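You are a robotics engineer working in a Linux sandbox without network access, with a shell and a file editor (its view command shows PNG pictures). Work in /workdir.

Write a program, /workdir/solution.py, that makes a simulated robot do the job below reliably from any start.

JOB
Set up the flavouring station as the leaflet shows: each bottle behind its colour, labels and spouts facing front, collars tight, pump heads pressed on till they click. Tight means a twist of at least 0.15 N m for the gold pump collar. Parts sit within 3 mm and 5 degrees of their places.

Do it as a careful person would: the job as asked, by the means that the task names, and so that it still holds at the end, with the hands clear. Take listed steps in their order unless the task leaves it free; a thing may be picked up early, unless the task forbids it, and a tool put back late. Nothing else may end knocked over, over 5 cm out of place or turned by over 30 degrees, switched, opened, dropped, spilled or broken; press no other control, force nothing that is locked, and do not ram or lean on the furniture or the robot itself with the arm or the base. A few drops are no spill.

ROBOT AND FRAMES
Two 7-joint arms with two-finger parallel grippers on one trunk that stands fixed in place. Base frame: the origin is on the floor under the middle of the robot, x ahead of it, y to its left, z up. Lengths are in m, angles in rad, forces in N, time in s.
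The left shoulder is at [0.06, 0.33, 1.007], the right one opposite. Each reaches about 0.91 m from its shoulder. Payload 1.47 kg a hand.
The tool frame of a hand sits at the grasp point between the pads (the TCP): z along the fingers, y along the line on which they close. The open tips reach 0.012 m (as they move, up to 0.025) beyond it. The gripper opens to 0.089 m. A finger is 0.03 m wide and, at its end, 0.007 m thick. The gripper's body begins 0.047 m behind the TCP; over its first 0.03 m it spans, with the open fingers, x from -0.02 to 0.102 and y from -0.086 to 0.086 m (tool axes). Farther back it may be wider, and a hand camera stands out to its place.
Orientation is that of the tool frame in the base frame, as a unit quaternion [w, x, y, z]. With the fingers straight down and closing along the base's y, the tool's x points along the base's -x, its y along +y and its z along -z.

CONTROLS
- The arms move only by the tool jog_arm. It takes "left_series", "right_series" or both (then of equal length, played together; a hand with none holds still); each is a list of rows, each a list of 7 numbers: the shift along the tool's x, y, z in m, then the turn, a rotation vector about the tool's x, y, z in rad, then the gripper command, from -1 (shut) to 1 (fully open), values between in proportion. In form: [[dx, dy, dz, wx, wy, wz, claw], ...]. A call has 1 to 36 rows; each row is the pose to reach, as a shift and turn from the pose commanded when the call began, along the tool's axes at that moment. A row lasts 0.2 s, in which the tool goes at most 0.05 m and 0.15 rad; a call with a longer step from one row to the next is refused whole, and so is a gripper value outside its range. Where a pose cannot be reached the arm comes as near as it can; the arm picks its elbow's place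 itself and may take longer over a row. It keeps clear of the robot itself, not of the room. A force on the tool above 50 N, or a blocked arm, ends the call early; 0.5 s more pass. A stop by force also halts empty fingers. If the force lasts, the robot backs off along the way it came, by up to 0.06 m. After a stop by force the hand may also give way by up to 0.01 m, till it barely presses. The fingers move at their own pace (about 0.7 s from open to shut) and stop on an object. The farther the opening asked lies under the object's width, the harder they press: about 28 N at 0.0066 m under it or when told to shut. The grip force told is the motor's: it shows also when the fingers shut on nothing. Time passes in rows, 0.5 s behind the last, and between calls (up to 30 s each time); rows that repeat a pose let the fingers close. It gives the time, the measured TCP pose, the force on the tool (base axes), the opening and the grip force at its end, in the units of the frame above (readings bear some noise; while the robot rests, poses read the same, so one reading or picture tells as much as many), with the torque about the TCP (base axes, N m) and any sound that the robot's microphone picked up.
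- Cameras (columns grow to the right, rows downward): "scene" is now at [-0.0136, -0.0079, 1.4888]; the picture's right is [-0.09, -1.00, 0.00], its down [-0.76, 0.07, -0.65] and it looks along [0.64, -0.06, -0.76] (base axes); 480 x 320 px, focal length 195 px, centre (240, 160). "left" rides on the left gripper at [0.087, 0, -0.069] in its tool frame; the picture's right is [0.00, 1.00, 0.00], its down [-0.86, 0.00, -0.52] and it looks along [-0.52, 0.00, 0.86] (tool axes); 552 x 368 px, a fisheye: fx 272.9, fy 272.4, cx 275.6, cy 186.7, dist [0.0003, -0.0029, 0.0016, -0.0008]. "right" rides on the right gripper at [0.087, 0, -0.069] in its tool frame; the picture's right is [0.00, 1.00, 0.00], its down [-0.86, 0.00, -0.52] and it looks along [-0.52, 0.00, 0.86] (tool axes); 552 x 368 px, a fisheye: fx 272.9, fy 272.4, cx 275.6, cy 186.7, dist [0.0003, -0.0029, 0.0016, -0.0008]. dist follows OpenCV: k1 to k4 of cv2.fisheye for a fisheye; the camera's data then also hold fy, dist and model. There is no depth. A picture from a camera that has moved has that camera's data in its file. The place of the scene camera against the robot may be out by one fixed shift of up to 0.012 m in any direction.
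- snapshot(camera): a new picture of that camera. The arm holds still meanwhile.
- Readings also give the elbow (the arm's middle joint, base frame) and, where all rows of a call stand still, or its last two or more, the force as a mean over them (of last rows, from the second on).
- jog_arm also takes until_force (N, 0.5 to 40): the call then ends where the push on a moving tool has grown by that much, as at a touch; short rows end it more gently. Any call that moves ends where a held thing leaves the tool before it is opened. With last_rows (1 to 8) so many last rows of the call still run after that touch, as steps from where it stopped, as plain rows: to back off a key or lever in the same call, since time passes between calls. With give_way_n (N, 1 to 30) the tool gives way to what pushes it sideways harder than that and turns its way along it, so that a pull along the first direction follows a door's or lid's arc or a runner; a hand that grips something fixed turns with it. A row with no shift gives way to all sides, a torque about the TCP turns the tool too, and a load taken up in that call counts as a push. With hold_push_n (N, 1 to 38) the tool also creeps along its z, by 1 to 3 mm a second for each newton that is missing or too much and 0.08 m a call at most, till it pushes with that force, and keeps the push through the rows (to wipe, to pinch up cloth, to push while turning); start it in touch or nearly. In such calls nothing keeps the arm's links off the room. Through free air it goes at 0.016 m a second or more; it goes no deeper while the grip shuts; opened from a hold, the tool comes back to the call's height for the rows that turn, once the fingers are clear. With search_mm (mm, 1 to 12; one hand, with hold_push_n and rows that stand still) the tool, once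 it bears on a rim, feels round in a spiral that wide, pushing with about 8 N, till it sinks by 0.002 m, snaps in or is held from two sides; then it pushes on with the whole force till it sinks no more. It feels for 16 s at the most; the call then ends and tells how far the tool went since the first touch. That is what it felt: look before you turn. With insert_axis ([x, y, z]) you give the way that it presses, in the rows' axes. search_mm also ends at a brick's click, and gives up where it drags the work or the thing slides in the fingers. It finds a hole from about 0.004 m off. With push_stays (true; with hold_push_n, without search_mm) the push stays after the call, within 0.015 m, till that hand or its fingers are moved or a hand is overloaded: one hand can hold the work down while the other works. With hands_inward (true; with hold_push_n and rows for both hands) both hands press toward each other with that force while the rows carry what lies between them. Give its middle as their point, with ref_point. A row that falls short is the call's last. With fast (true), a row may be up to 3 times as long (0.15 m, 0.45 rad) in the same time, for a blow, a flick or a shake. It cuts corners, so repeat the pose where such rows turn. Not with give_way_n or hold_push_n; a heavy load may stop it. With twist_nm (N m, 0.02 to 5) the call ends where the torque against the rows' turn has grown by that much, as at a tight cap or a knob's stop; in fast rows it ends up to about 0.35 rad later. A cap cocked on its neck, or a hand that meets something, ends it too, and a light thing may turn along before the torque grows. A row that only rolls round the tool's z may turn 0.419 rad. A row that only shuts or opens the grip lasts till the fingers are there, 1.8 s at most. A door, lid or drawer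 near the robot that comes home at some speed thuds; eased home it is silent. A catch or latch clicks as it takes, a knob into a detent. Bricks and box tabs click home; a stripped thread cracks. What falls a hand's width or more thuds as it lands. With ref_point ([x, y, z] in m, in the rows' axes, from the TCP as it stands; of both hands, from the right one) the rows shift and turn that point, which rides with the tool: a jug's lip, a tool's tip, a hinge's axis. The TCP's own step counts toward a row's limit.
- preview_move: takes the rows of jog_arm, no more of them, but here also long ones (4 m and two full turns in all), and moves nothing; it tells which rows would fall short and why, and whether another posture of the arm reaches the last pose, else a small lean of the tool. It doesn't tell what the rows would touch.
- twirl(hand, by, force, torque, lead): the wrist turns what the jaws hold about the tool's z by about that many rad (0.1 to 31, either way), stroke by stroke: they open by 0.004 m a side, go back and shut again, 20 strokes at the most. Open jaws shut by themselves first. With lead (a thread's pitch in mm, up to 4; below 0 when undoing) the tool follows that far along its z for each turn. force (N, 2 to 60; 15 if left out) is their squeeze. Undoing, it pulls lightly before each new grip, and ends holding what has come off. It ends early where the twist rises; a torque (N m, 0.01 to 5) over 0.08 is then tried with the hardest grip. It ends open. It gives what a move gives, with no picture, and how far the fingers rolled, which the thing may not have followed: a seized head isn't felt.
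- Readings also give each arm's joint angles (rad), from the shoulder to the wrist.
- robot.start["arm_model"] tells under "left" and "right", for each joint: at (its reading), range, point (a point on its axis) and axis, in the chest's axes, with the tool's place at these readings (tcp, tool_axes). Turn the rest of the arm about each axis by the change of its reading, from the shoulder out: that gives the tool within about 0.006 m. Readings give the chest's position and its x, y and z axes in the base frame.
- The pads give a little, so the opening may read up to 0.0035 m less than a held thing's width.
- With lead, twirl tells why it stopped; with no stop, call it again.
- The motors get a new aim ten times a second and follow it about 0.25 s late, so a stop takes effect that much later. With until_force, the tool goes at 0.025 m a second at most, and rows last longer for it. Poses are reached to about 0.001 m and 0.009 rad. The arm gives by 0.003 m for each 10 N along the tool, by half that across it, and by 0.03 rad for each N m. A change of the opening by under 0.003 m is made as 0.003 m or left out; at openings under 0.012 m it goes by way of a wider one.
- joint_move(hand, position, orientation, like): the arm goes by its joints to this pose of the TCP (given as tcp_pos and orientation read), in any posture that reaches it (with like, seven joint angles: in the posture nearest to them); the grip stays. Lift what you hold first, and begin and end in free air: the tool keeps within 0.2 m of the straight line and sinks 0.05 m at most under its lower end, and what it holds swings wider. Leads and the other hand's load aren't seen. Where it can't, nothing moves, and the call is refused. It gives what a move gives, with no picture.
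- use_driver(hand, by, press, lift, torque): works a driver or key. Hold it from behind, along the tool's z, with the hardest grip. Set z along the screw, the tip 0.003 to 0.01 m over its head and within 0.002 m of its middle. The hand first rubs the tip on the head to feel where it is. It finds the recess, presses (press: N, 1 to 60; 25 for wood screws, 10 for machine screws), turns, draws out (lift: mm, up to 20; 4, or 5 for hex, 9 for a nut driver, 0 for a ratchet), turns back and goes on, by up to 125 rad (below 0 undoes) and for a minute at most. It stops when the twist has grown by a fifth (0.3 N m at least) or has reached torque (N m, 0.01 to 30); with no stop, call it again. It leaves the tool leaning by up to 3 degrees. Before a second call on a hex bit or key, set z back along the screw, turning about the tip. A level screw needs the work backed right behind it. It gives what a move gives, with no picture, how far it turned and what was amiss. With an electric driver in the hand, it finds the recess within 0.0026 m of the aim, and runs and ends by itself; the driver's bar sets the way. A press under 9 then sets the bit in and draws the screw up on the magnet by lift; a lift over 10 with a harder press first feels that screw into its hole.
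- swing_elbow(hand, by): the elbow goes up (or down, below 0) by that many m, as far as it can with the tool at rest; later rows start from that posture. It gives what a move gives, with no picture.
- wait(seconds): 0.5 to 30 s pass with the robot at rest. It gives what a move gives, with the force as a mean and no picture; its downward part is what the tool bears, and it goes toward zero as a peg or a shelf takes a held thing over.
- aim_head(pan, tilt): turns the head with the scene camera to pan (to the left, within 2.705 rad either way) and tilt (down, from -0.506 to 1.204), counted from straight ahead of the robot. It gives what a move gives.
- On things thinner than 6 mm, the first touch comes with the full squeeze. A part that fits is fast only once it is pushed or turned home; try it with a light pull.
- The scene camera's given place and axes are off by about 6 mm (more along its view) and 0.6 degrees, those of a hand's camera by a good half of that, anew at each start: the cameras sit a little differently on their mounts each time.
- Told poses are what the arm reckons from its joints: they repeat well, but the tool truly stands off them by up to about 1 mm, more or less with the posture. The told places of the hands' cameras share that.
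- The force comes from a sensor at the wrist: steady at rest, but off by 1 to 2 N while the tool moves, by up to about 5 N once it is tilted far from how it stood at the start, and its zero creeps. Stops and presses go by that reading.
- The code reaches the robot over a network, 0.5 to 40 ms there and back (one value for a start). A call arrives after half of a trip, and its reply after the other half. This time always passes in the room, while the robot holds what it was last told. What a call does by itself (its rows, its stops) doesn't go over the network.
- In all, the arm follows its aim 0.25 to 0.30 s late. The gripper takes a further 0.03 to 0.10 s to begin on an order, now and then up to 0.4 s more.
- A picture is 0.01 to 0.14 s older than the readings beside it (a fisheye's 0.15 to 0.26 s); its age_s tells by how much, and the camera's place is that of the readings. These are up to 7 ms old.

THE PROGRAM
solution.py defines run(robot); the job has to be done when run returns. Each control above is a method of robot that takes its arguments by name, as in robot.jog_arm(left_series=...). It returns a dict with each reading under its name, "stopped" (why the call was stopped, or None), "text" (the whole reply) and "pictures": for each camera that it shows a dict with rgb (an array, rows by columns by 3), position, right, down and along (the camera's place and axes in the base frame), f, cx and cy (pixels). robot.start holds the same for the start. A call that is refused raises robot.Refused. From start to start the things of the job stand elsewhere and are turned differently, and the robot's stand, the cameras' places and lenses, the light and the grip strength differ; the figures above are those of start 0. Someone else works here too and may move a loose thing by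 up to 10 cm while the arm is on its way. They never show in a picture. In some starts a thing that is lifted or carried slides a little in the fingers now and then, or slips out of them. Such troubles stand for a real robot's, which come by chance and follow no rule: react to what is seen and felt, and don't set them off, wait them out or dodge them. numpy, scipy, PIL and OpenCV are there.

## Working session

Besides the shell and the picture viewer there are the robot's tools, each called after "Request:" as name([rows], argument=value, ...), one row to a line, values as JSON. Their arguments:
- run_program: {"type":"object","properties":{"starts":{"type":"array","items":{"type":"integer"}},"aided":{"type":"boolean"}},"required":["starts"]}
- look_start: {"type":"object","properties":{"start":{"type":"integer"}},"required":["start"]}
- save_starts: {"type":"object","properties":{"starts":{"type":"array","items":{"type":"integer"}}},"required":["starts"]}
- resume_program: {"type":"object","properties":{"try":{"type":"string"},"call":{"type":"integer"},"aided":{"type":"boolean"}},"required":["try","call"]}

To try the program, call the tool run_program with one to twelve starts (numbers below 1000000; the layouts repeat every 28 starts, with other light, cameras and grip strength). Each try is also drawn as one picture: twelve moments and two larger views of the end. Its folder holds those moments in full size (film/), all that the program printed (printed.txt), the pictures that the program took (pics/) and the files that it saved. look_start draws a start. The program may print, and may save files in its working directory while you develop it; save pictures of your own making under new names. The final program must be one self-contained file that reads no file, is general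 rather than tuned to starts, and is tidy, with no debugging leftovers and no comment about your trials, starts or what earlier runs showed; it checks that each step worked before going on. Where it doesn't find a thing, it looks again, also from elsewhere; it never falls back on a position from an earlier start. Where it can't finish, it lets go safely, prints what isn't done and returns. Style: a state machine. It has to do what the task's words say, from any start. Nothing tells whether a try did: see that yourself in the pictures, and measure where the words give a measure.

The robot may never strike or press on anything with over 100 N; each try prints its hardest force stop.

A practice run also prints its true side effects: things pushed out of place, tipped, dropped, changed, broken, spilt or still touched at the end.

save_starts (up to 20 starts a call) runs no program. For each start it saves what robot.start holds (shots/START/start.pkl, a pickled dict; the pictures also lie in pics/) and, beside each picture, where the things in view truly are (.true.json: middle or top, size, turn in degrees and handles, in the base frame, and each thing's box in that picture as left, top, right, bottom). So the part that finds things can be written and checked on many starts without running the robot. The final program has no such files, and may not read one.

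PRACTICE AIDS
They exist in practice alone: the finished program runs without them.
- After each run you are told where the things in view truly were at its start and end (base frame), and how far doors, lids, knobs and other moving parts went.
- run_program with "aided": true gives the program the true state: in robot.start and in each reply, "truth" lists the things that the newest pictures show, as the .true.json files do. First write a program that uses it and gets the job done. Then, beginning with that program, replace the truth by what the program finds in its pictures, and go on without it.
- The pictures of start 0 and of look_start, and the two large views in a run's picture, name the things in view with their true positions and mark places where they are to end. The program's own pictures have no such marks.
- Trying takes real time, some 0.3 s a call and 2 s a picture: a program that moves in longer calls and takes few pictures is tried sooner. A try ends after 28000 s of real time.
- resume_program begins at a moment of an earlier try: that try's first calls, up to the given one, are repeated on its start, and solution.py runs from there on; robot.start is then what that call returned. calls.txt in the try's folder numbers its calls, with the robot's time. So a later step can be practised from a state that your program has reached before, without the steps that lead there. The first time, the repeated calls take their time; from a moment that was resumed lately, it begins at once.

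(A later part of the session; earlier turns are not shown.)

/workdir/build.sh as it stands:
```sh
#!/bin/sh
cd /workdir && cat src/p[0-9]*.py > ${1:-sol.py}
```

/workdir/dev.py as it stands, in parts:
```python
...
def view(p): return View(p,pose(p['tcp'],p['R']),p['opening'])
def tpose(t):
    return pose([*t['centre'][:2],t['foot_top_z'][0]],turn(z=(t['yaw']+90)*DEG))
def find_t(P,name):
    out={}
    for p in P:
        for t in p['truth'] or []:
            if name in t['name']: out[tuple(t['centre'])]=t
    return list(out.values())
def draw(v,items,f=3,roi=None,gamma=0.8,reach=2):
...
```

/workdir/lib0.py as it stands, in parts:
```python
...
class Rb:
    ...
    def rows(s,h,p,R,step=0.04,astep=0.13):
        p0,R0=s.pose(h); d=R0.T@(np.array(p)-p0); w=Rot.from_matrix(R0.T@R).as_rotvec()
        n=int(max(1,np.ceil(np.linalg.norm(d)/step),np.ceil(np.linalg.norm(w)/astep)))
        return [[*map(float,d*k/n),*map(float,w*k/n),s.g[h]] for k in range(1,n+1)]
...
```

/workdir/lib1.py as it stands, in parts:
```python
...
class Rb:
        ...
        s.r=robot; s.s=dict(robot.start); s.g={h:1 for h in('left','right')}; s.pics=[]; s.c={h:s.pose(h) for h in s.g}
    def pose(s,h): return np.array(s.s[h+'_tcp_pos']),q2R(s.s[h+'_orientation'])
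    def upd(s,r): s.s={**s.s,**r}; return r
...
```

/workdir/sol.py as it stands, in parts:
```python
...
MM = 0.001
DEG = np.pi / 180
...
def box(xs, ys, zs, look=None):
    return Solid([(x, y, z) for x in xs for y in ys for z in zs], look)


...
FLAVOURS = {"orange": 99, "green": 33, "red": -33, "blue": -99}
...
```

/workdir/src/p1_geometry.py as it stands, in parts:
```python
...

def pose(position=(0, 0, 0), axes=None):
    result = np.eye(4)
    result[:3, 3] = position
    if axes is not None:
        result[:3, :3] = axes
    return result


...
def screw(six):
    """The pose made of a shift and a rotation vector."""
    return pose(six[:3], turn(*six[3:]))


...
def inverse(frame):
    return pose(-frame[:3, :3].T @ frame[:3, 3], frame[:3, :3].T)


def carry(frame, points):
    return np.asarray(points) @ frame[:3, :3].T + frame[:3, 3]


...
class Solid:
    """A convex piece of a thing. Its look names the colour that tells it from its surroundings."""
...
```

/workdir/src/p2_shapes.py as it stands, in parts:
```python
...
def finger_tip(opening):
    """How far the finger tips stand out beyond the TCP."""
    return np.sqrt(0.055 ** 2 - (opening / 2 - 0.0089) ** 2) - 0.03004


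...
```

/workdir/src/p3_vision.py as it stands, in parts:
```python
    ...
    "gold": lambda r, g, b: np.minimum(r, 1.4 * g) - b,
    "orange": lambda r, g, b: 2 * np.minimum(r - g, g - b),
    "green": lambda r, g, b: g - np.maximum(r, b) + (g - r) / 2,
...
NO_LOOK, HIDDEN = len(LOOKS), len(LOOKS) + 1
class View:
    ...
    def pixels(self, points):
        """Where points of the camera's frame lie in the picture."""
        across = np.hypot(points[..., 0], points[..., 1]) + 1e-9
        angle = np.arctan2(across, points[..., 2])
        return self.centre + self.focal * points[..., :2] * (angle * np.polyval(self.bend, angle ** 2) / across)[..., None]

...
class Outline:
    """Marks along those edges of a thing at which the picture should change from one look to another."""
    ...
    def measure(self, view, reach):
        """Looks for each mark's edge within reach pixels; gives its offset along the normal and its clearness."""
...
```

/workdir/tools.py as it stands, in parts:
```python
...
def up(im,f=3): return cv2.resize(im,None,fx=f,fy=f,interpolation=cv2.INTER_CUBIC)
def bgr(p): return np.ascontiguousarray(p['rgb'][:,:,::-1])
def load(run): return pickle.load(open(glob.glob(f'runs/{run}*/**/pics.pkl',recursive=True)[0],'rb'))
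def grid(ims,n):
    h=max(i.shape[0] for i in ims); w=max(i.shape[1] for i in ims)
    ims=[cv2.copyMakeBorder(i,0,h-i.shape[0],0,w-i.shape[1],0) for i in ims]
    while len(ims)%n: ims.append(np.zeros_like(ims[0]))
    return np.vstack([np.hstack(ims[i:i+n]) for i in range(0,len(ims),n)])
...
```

View /workdir/v/b.png

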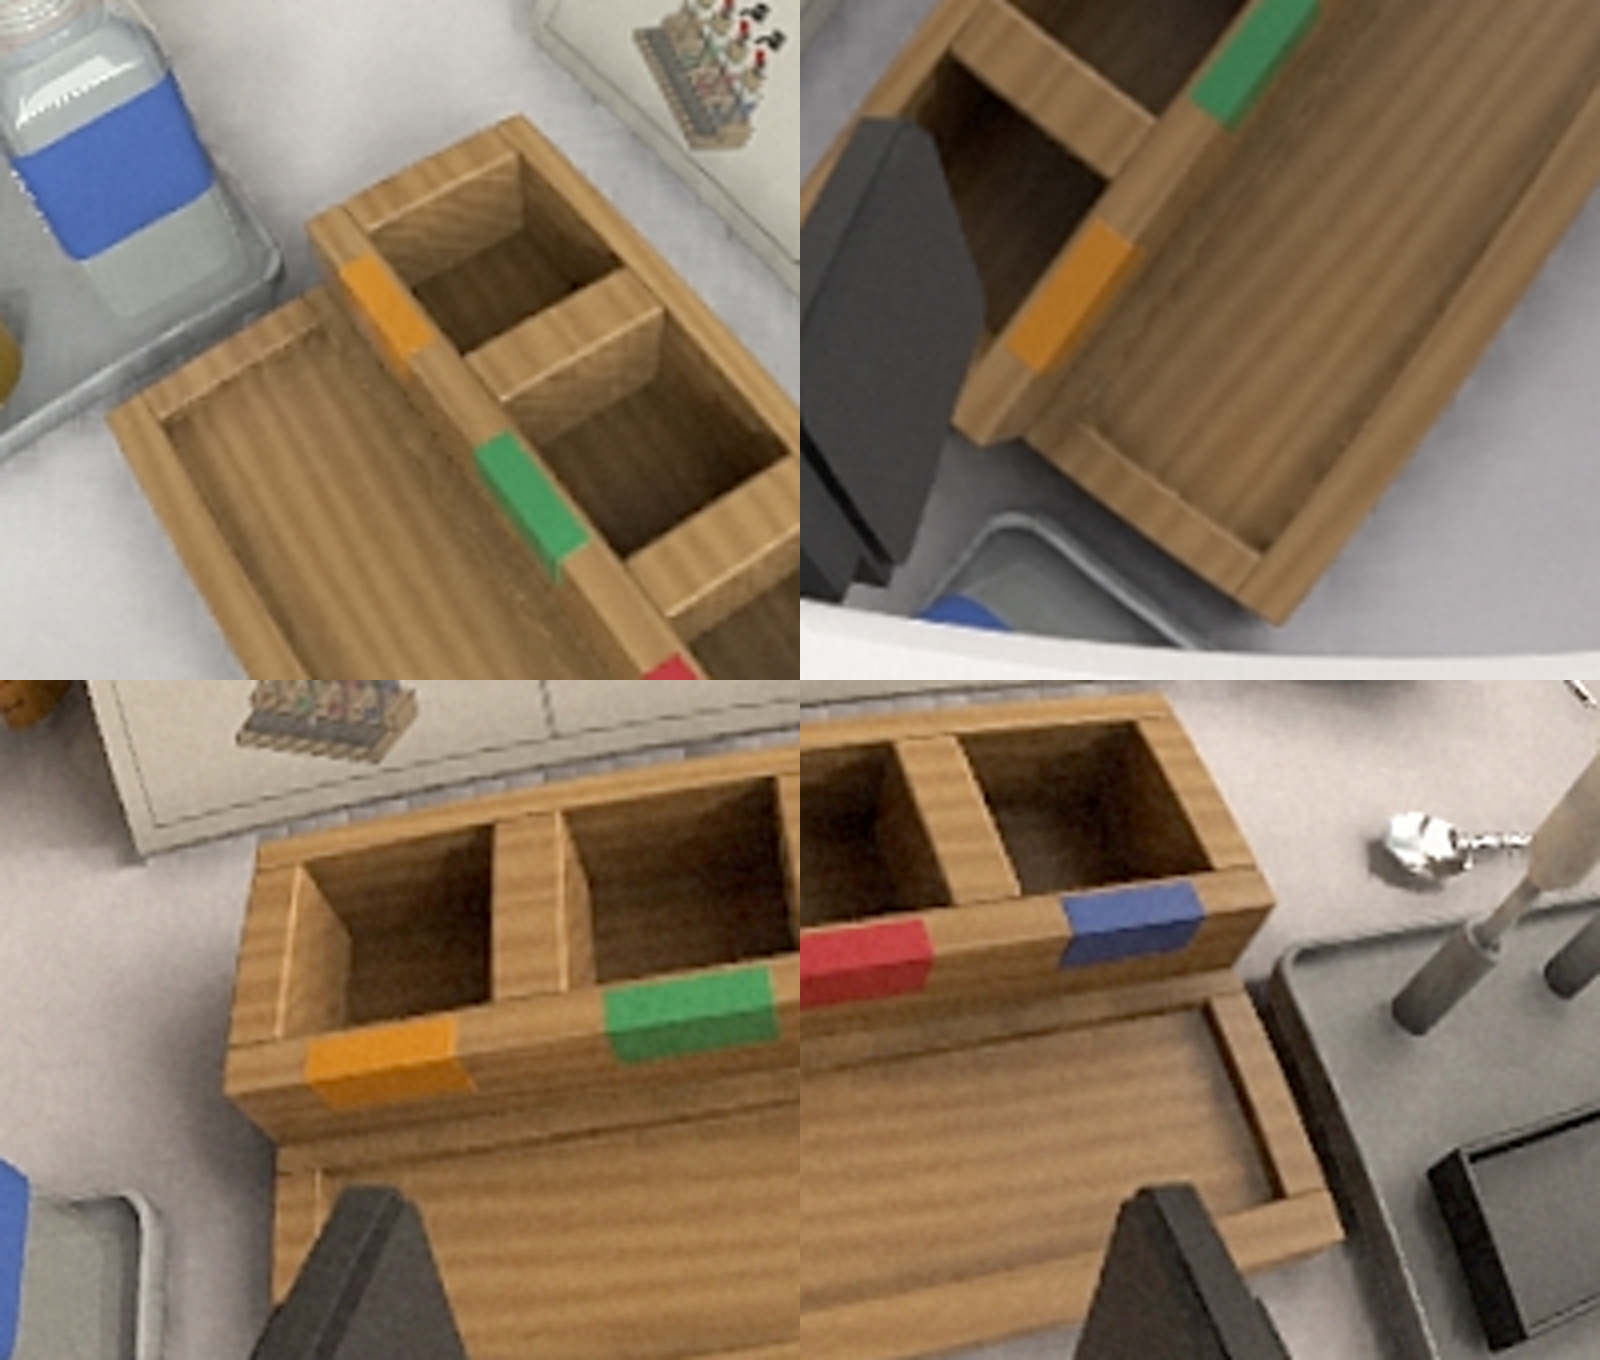

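```bash
cd /workdir && cat >> dev.py <<'EOF'
from scipy.spatial import cKDTree
def bundle(sights,makers,dims,dsig,groups,reaches=(5,4,3,2,2,2)):
    """sights: (view,makerkey,arg,[group keys],place(*xs),others(*xs)); makers[key](dims,arg)->solids; groups: key->sigma array"""
    dims=dict(dims); names=list(dsig); idx={}; n=len(names)
    for k,s in groups.items(): idx[k]=np.arange(n,n+len(s)); n+=len(s)
    sig=np.r_[[dsig[k] for k in names],np.concatenate([np.array(s,float) for s in groups.values()])]
    x=np.zeros(n); d0=dict(dims)
    for reach in reaches:
        cur={**d0,**{k:d0[k]+x[i]*sig[i] for i,k in enumerate(names)}}
        cache={}; rows=[]
        for v,mk,arg,gs,place,others in sights:
            if (mk,arg) not in cache:
                base=makers[mk](cur,arg); pert=[]
                P0=np.vstack([s.points for s in base]); T0=np.vstack([s.tangents for s in base])
                for k in names:
                    sh=makers[mk]({**cur,k:cur[k]+0.1},arg); D=[]
                    for a,b in zip(base,sh):
                        dd=np.zeros_like(a.points)
                        if a.look:
                            _,j=cKDTree(np.c_[b.points,0.01*np.abs(b.tangents)]).query(np.c_[a.points,0.01*np.abs(a.tangents)])
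                            dd=b.points[j]-a.points; dd-=(dd*b.tangents[j]).sum(1)[:,None]*b.tangents[j]; dd[np.linalg.norm(dd,axis=1)>0.0003]=0
                        D.append(dd/0.1)
                    pert.append(np.vstack(D))
                cache[mk,arg]=base,cKDTree(P0),pert
            base,tree,pert=cache[mk,arg]
            xs=lambda x:[x[idx[g]]*sig[idx[g]] for g in gs]
            F=place(*xs(x)); o=Outline(v,base,F,others(*xs(x)))
            if len(o.points)<5: continue
            off,c=o.measure(v,reach); j=tree.query(o.points)[1]
            f=lambda F,P:((v.pixels(carry(F,P))-o.pixels)*o.normals).sum(1)
            cols=[];J=[]
            for i,k in enumerate(names): cols.append(i); J.append(f(F,o.points+pert[i][j]*0.01)/0.01*sig[i])
            for g in gs:
                for i in idx[g]:
                    y=x.copy(); y[i]+=0.01; cols.append(i); J.append(f(place(*xs(y)),o.points)/0.01)
            rows.append((np.array(cols),np.array(J).T,-off,c*min(1,40/len(c))/.09,mk))
        x0=x.copy()
        for scale in (reach,reach/2,reach/4,reach/4):
            H=np.eye(n); g=np.zeros(n); st={}
            for cols,J,r,w,mk in rows:
                e=r+J@(x-x0)[cols]; ww=w/(1+(e/scale)**2)**2
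                H[np.ix_(cols,cols)]+=J.T@(ww[:,None]*J); g[cols]+=J.T@(ww*(J@x0[cols]-r)); st.setdefault(mk,[]).append(np.abs(e[w>0]))
            x=np.linalg.solve(H,g)
    sd=np.sqrt(np.diag(np.linalg.inv(H)))*sig
    print({k:'%.2f±%.2f'%(d0[k]+x[i]*sig[i],sd[i]) for i,k in enumerate(names)})
    print({k:(round(np.median(np.concatenate(e)),2),round((np.concatenate(e)<1).mean(),2)) for k,e in st.items()})
    return {**d0,**{k:d0[k]+x[i]*sig[i] for i,k in enumerate(names)}},{k:x[i]*sig[i] for k,i in idx.items()}
EOF
sed -i 's/"orange": lambda r, g, b: 2 \* np.minimum(r - g, g - b),/"orange": lambda r, g, b: 2 * np.minimum(r - g, g - b) + r - 2 * b,/' src/p3_vision.py; ./build.sh
cat > t2.py <<'EOF'
from dev import *
def stand(d,_):
    return [box((d['f'],72),(-d['w'],d['w']),(0,d['rim']),'wood'),box((d['bf'],d['back']),(-d['w2'],d['w2']),(d['rim'],46),'wood')]+[box((d['bf']-.2,d['pb']),(y-d['pw'],y+d['pw']),(d['pl'],46.2),c) for c,y in FLAVOURS.items()]
def hand(d,op):
    inner,tip=op/2/MM+d['in'],finger_tip(op)/MM+d['tip']; out=[box((-37,37),(-52,52),(-150,-72))]
    for side in(-1,1):
        piece=lambda half,ol,look=None: Solid([(x,side*y,z) for x in(-half,half) for y,z in ol],look)
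        out+=[piece(d['ph'],[(inner,tip),(inner+2,tip),(inner+2,tip-d['len']),(inner,tip-d['len'])],'black'),
              piece(d['fh'],[(inner+2,tip+d['ft']),(inner+d['t0'],tip+d['ft']),(inner+d['t1'],tip-38),(inner+2,tip-38)],'black'),
              piece(18,[(inner+3,tip-39),(inner+17,tip-39),(inner+34,tip-58),(inner+34,tip-66),(46,-92),(12,-78)])]
    return out
dims=dict(f=-72,w=138,w2=138,rim=20,bf=2,back=72,pb=12,pw=17,pl=33,tip=0,ph=14.5,len=37,fh=15.5,ft=0,t0=6.5,t1=10); dims['in']=0
dsig={k:2 for k in dims if k not in('w2',)}
sights=[];groups={}
for s in (0,3,5,7,10,14):
    P=load('010_start%d'%s); St=tpose(find_t(P,'stand')[0]); groups['S',s]=[.0003,.0003,.002]
    for i,p in enumerate(P):
        if p['cam']=='scene': continue
        v=view(p); h=p['cam']; groups['M',s,h]=[.003]*3+[.005]*3
        # one mount for all pictures of a hand
        if p['tag'] in('stand','survey','bottle','pump'):
            groups['V',s,i]=[.0005]*3+[.001]*3
            if p['tag']=='stand':
              sights.append((v,'stand',0,[('M',s,h),('S',s),('V',s,i)],lambda m,a,e,v=v,St=St:inverse(v.camera@screw(e)@screw(m))@St@screw([a[0],a[1],0,0,0,a[2]]),lambda m,a,e,v=v:[(v.hand,inverse(v.camera@screw(m))@v.tool,HIDDEN)]))
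        if p['tag']=='stand': sights.append((v,'hand',0.0888,[('M',s,h)],lambda m,v=v:inverse(v.camera@screw(m))@v.tool,lambda m:[]))
D,X=bundle(sights,dict(stand=stand,hand=hand),dims,dsig,groups,(10,8,6,4,3,2,2))
for k,x in X.items():
    if k[0]=='M': print(k,x[:3]*1e3,x[3:]/DEG)
print(np.mean([x for k,x in X.items() if k[0]=='M'],0)*1e3, np.std([x for k,x in X.items() if k[0]=='V' and x.any()],0)*1e3)
ims=[]
for v,mk,arg,gs,pl,ot in sights:
    if gs[0][1]==7 and mk=='hand' and len(ims)<8: ims.append(draw(v,[(hand(D,arg),pl(*[X[g] for g in gs]),[])],f=4,roi=(70,210,480,368)))
cv2.imwrite('v/a.png',grid([ims[3],ims[5],ims[7]],1))
pickle.dump(X,open('v/cal.pkl','wb'))
EOF
time python3 t2.py
```

```text
{'f': '-71.76±0.19', 'w': '138.01±0.11', 'rim': '18.86±0.18', 'bf': '2.56±0.19', 'back': '71.84±0.19', 'pb': '11.05±0.18', 'pw': '17.07±0.04', 'pl': '31.02±0.12', 'tip': '-2.77±0.16', 'ph': '13.72±0.03', 'len': '36.02±0.05', 'fh': '14.92±0.05', 'ft': '0.88±0.06', 't0': '7.94±0.04', 't1': '9.39±0.04', 'in': '-0.15±0.04'}
{'stand': (np.float64(0.13), np.float64(0.95)), 'hand': (np.float64(0.36), np.float64(0.89))}
('M', 0, 'left') [ 1.8   1.34 -3.53] [-0.18  0.06  0.12]
('M', 0, 'right') [-1.49  2.34 -4.2 ] [ 0.11 -0.26 -0.25]
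('M', 3, 'left') [-2.85 -1.4   1.61] [0.42 0.09 0.22]
('M', 3, 'right') [ -0.06   4.62 -11.6 ] [-0.11  0.07 -0.29]
('M', 5, 'left') [ 1.7   2.18 -6.33] [ 0.31 -0.49 -0.16]
('M', 5, 'right') [1.5  2.48 1.39] [ 0.14 -0.14  0.11]
('M', 7, 'left') [ 3.07  3.35 -0.69] [ 0.07 -0.03  0.21]
('M', 7, 'right') [-2.44  1.83  1.8 ] [ 0.27 -0.13 -0.05]
('M', 10, 'left') [ 0.68 -0.85  3.53] [-0.07 -0.28  0.01]
('M', 10, 'right') [1.41 3.66 0.63] [-0.11 -0.07  0.15]
('M', 14, 'left') [-1.56  3.14  3.3 ] [-0.23  0.1   0.25]
('M', 14, 'right') [ 0.25  1.92 -8.44] [ 0.12 -0.19  0.04]
[ 0.17  2.05 -1.88  1.1  -1.83  0.52] [0.45 0.39 0.44 0.44 0.52 0.46]
real	0m16.007s
user	0m15.270s
sys	0m0.953s
```

View /workdir/v/a.png

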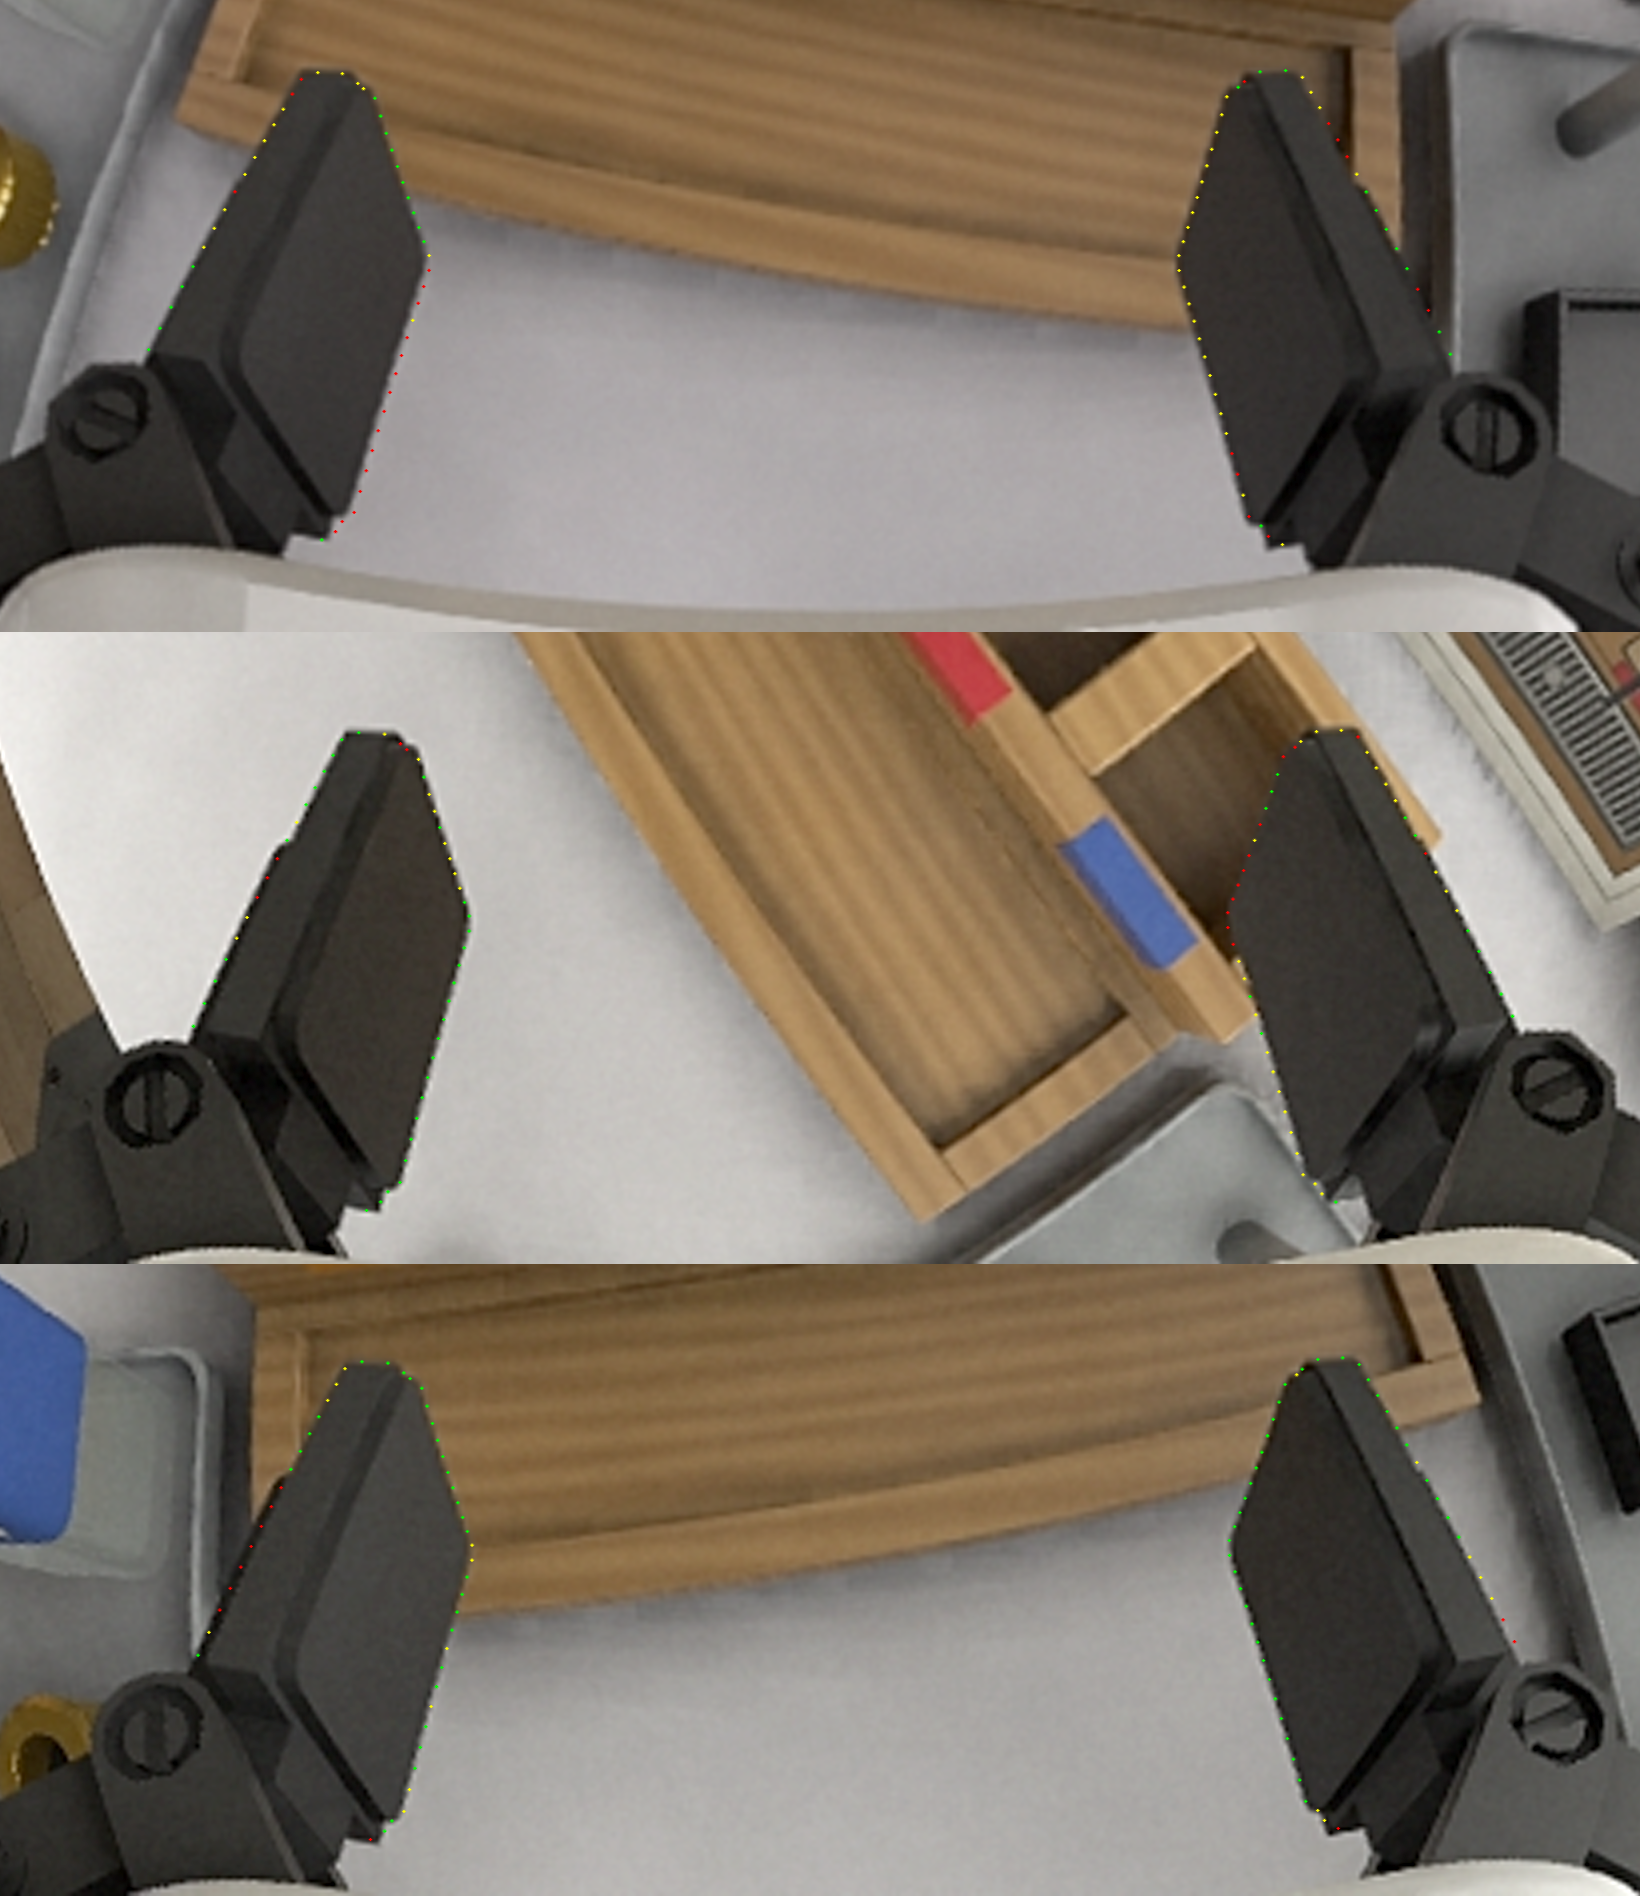

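```bash
cd /workdir && cat > t3.py <<'EOF'
from dev import *
np.set_printoptions(precision=4,suppress=True)
for h in('left','right'):
  L=[]
  for s in range(40):
    st=pickle.load(open(f'shots/{s}/start.pkl','rb')); p=st['pictures'][h]; q=st[h+'_orientation']
    T=pose(st[h+'_tcp_pos'],Rotation.from_quat([*q[1:],q[0]]).as_matrix())
    C=pose(p['position'],np.array([p[k] for k in('right','down','along')]).T); M=inverse(T)@C
    L.append(np.r_[M[:3,3]*1e3,M[:3,2],M[:3,0],p['f'],p['cx'],p['cy']])
    if s<3: print(st[h+'_tcp_pos'],q,p['position'],p['along'],p['right'])
  print(np.mean(L,0),np.std(L,0))
for s in(0,3,5,7,10,14):
  P=load('010_start%d'%s)
  print(s,[list((inverse(view(p).tool)@view(p).camera)[:3,3].round(4)*1e3) for p in P[9:13]].__repr__().replace('np.float64',''))
print(P[9]['position'],P[9]['along'],P[9]['tcp'])
EOF
python3 t3.py; head -12 runs/010_start3/printed.txt | cut -c1-200
```

```text
[0.4214, 0.1917, 1.0616] [0.0, 0.0, 1.0, 0.0] [0.3348 0.1917 1.1311] [ 0.5162  0.0004 -0.8565] [-0.0012  1.     -0.0003]
[0.4716, 0.3106, 1.041] [0.001, 0.0, 1.0, -0.001] [0.3847 0.3104 1.1102] [ 0.5196 -0.0004 -0.8545] [-0.0005  1.     -0.0008]
[0.4164, 0.2037, 1.0184] [0.001, -0.002, 1.0, -0.001] [0.3295 0.2034 1.0877] [ 0.5193 -0.0003 -0.8546] [-0.0022  1.     -0.0017]
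[ 86.6323   0.0243 -69.4531  -0.517   -0.0003   0.856   -0.0001   1.       0.0003 272.9    275.6    186.7   ] [0.1931 0.1982 0.2513 0.0009 0.001  0.0006 0.001  0.     0.001  0.     0.     0.    ]
[0.357, -0.1605, 1.1141] [0.0, 0.0, 1.0, 0.0] [ 0.2704 -0.1607  1.1838] [ 0.5165  0.0007 -0.8562] [-0.0009  1.      0.0002]
[0.3892, -0.0484, 1.0599] [0.001, 0.001, 1.0, 0.0] [ 0.302  -0.0479  1.1296] [ 0.5197  0.0002 -0.8543] [0.0003 1.     0.0005]
[0.4093, -0.2168, 1.078] [0.001, 0.0, 1.0, -0.001] [ 0.322  -0.2164  1.1477] [ 0.5197 -0.0019 -0.8544] [ 0.0012  1.     -0.0014]
[ 86.5016  -0.1313 -69.8314  -0.5171  -0.0001   0.8559  -0.0001   1.       0.     272.9    275.6    186.7   ] [0.5763 0.3869 0.3777 0.0011 0.0011 0.0007 0.0012 0.     0.0011 0.     0.     0.    ]
0 [[(86.7), (0.5), (-69.9)], [(86.9), (0.1), (-69.7)], [(86.4), (0.2), (-70.0)], [(86.9), (0.2), (-69.6)]]
3 [[(86.4), (0.3), (-67.3)], [(85.8), (0.5), (-67.6)], [(86.3), (0.6), (-67.3)], [(86.3), (0.1), (-67.10000000000001)]]
5 [[(87.3), (0.4), (-69.4)], [(87.3), (0.6), (-69.6)], [(87.4), (0.3), (-69.5)], [(87.3), (0.0), (-68.8)]]
7 [[(87.3), (-0.5), (-69.7)], [(87.6), (-0.2), (-69.3)], [(87.3), (-0.3), (-69.8)], [(87.6), (-0.8), (-69.6)]]
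10 [[(86.6), (0.6), (-69.7)], [(86.7), (0.2), (-69.9)], [(86.6), (0.1), (-69.7)], [(87.2), (0.4), (-69.5)]]
14 [[(86.7), (0.3), (-69.4)], [(86.7), (0.2), (-69.9)], [(86.7), (0.8), (-69.7)], [(87.0), (0.4), (-69.8)]]
[ 0.5749 -0.0256  1.084 ] [ 0.2182  0.1003 -0.9707] [ 0.5637 -0.0304  0.9736]
left [0.579 0.373 0.983] err [0.1 0.2 0.3] [0.17 0.03 0.11] [0.522, -0.195, -0.545, 2.531, 0.508, -0.002, -0.653] None {}
right [ 0.579 -0.263  0.983] err [ 0.2 -0.1  0.2] [ 0.15 -0.07  0.02] [-0.115, -0.157, 0.246, 2.555, -0.01, -0.047, 0.068] None {}
right [ 0.4  -0.48  1.08] err [-0.4  0.1  0.2] [ 0.02  0.04 -0.11] [-0.141, -0.717, -0.291, 2.45, -0.03, 0.981, -0.391] None {}
left [0.664 0.091 0.974] err [-0.2 -0.1 -0.5] [0.03 0.11 0.26] [0.806, 0.278, -0.375, 2.035, 0.801, 0.089, -0.721] None {}
left [0.694 0.121 0.909] err [0.4 0.4 0.3] [-0.03 -0.06  0.36] [0.215, 0.45, 0.012, 1.833, 1.351, 0.548, -1.84] None {}
left [0.699 0.074 0.896] err [-0.1  0.4  0.3] [ 0.06 -0.06  0.19] [0.808, 0.555, -0.447, 1.799, 0.754, 0.283, -0.611] None {}
left [0.652 0.039 0.876] err [-0.3  0.6  0.1] [0.01 0.03 0.07] [1.656, 1.236, -1.162, 1.939, 1.08, 0.038, 0.302] None {}
left [0.62  0.155 1.023] err [-0.7  0.7  0.3] [ 0.07 -0.02  0.14] [1.81, 0.599, -1.62, 2.063, 0.738, 0.588, -0.147] None {}
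left [0.641 0.335 0.897] err [-0.1  0.   0.1] [-0.02  0.22 -0.12] [0.932, 0.344, -0.949, 2.208, 2.302, 0.396, -2.203] None {}
left [0.572 0.365 0.846] err [0.2 0.  0.2] [ 0.   -0.02  0.  ] [0.84, 0.274, -0.766, 2.34, 1.669, 0.105, -1.485] None {}
left [0.4  0.48 1.08] err [-0.5  0.   0.2] [ 0.27 -0.07 -0.17] [0.089, -0.78, -0.457, 2.449, -0.222, 0.998, -0.239] None {}
right [0.664 0.019 0.974] err [ 0.6 -0.4  0.7] [-0.12 -0.18 -0.19] [0.36, 0.396, 0.138, 1.852, -0.611, 0.133, 0.606] None {}
```

```bash
cd /workdir && python3 -c "
from tools import *
for r in ('004','006','007','008','009'):
    try: print(r,[(i,p['tag'],p['cam'][0]) for i,p in enumerate(load(r))])
    except Exception as e: print(r,e)
ims=[bgr(p) for p in load('006') if p['tag'].split('_')[-1] in('pre','held','over')][:9]+[bgr(p) for p in load('007') if p['tag'].split('_')[-1] in('pre','held','over')][:6]
cv2.imwrite('v/a.png',grid(ims,3))
"
```

```text
004 [(0, 'leaflet', 'r'), (1, 'leaflet', 'r'), (2, 'leaflet', 'r'), (3, 'leaflet', 'r'), (4, 'stand', 'r'), (5, 'grate', 'r'), (6, 'pumps', 'r'), (7, 'collars', 'l'), (8, 'bottles', 'l'), (9, 'bottles', 'l')]
006 [(0, 'pan_pre', 'r'), (1, 'pan_held', 'r'), (2, 'pan_over', 'r'), (3, 'pan_in', 'r'), (4, 'pan_done', 'r'), (5, 'grate_pre', 'r'), (6, 'grate_held', 'r'), (7, 'grate_over', 'r'), (8, 'grate_in', 'r'), (9, 'grate_done', 'r'), (10, 'bottle_pre', 'l'), (11, 'bottle_held', 'l'), (12, 'bottle_over', 'l'), (13, 'bottle_done', 'l'), (14, 'bottle_pre', 'l'), (15, 'bottle_held', 'l'), (16, 'bottle_over', 'l'), (17, 'bottle_done', 'l'), (18, 'bottle_pre', 'l'), (19, 'bottle_held', 'l'), (20, 'bottle_over', 'l'), (21, 'bottle_done', 'l'), (22, 'bottle_pre', 'l'), (23, 'bottle_held', 'l'), (24, 'bottle_over', 'l'), (25, 'bottle_done', 'l')]
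007 [(0, 'pump_pre', 'r'), (1, 'pump_over', 'r'), (2, 'pump_in', 'r'), (3, 'pump_over', 'r'), (4, 'pump_in', 'r'), (5, 'pump_done', 'r'), (6, 'collar_pre', 'l'), (7, 'collar_held', 'l'), (8, 'collar_over', 'l'), (9, 'collar_on', 'l')]
008 [(0, '', 'l'), (1, '', 'l')]
009 [(0, 'collar_done', 'l'), (1, 'head_pre', 'l'), (2, 'head_held', 'l'), (3, 'head_over', 'l'), (4, 'head_on', 'l'), (5, 'pushed', 'l')]
```

View /workdir/v/a.png

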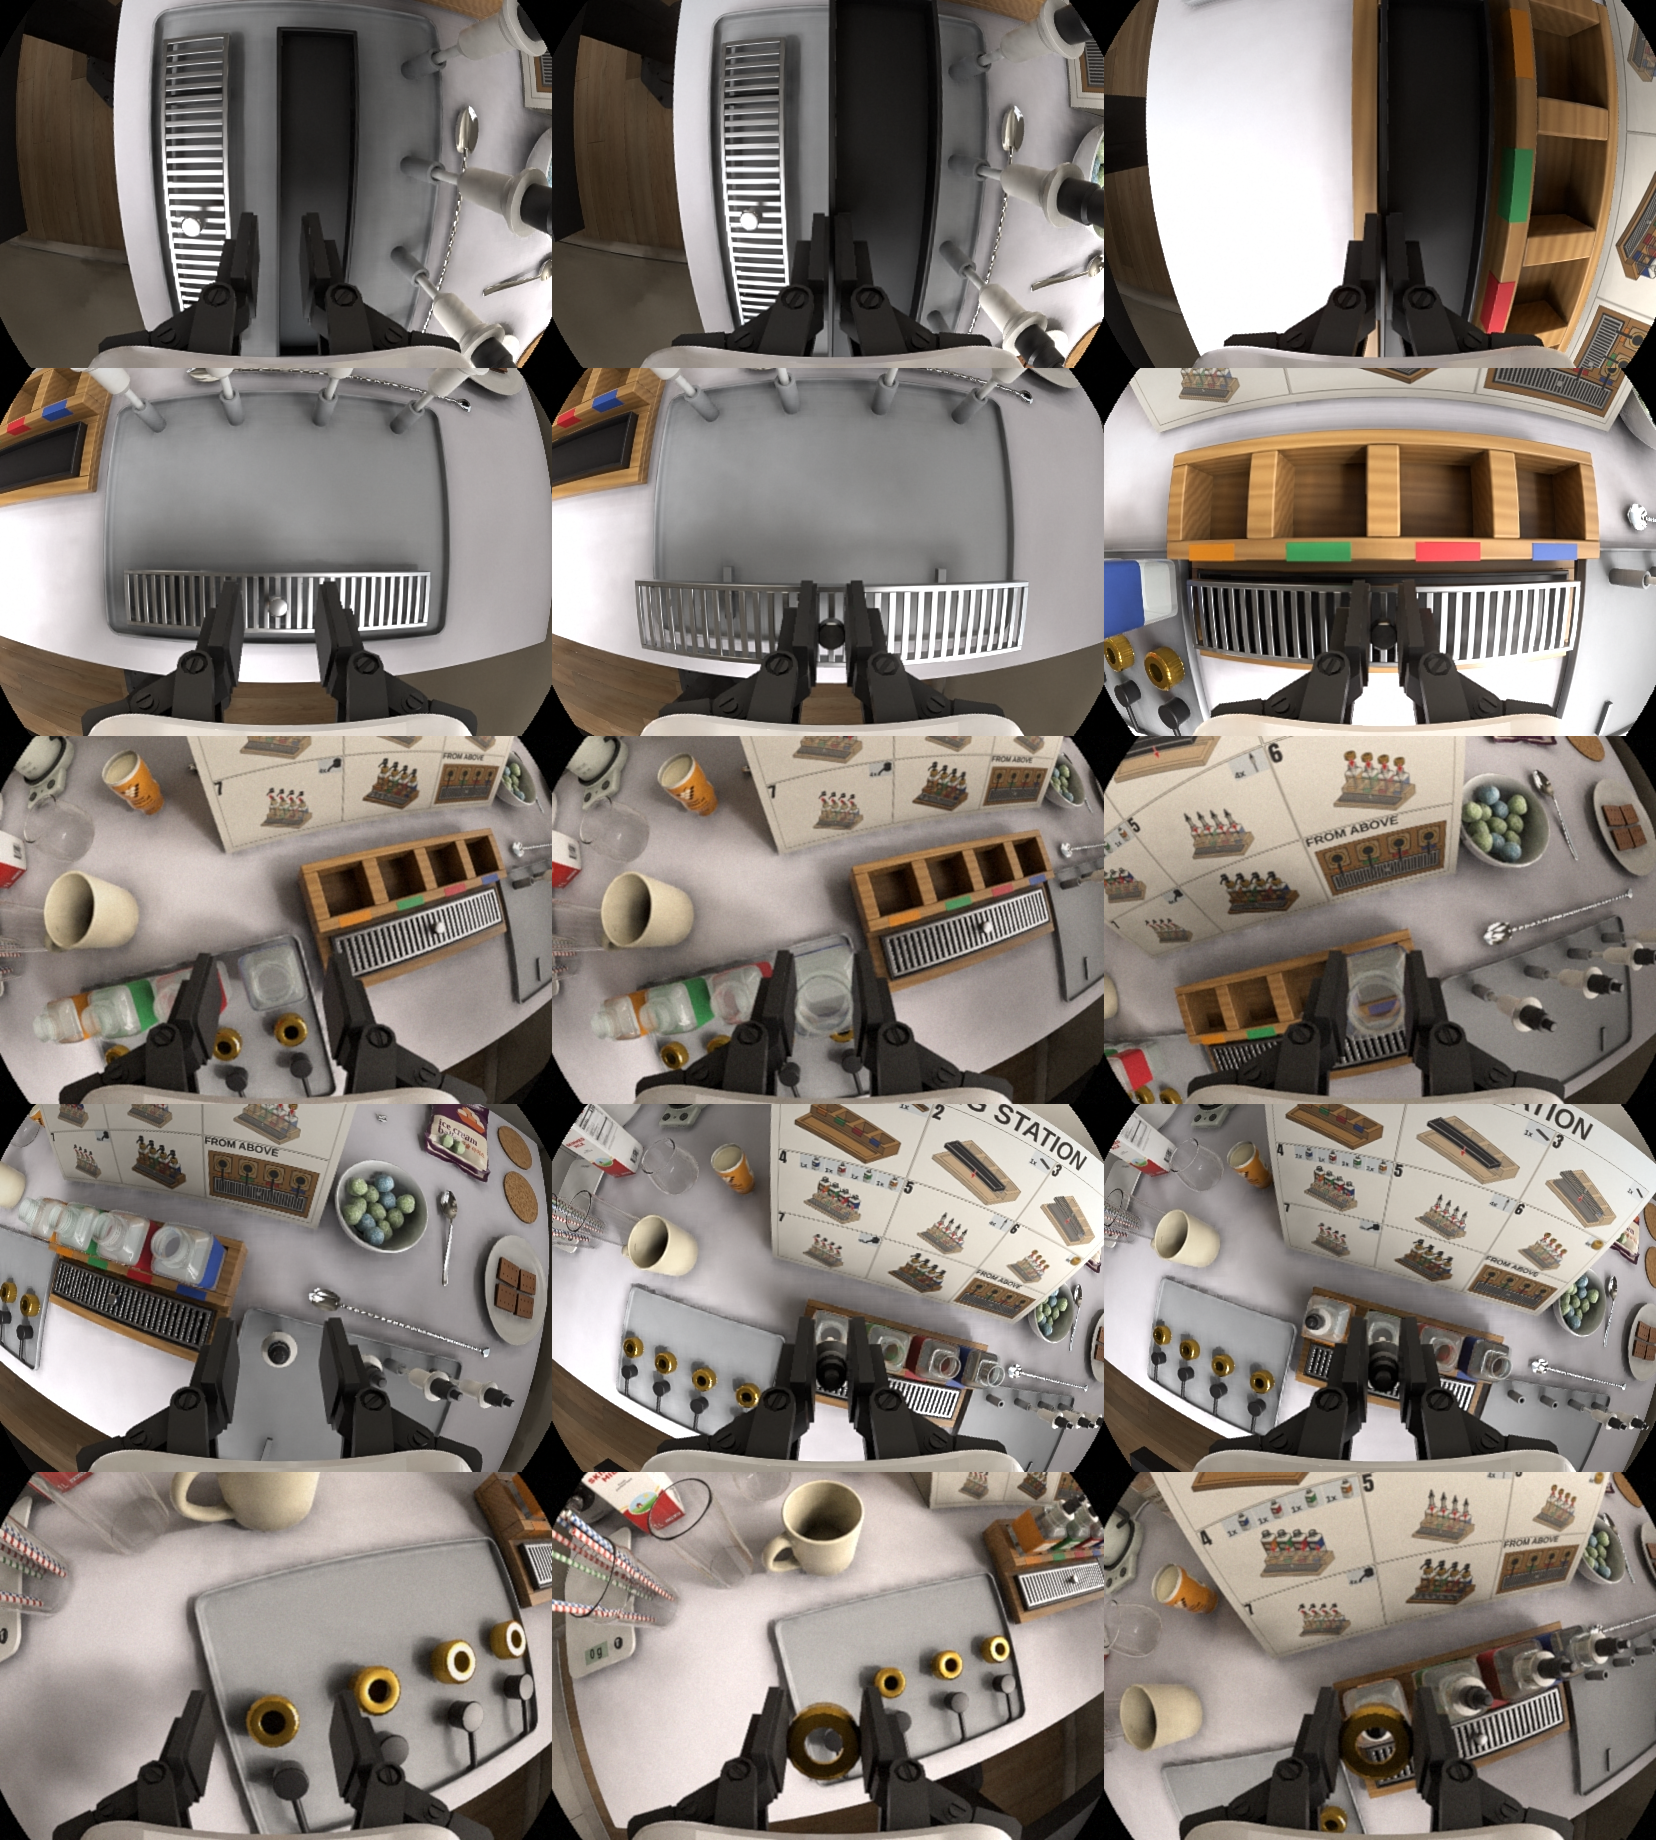

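```bash
cd /workdir && python3 -c "
from tools import *
g=lambda im:(255*(im/255.)**0.8).astype(np.uint8)
A=load('010_start10');B=load('010_start3');C=load('005');E=load('009')
cv2.imwrite('v/b.png',grid([g(up(bgr(A[14])[110:260,115:445],5)),g(up(bgr(B[14])[130:230,115:445],5))],1))
cv2.imwrite('v/a.png',grid([g(bgr(p)) for p in C[:2]+C[3:]+E],3))
"
```

```text
(no output)
```

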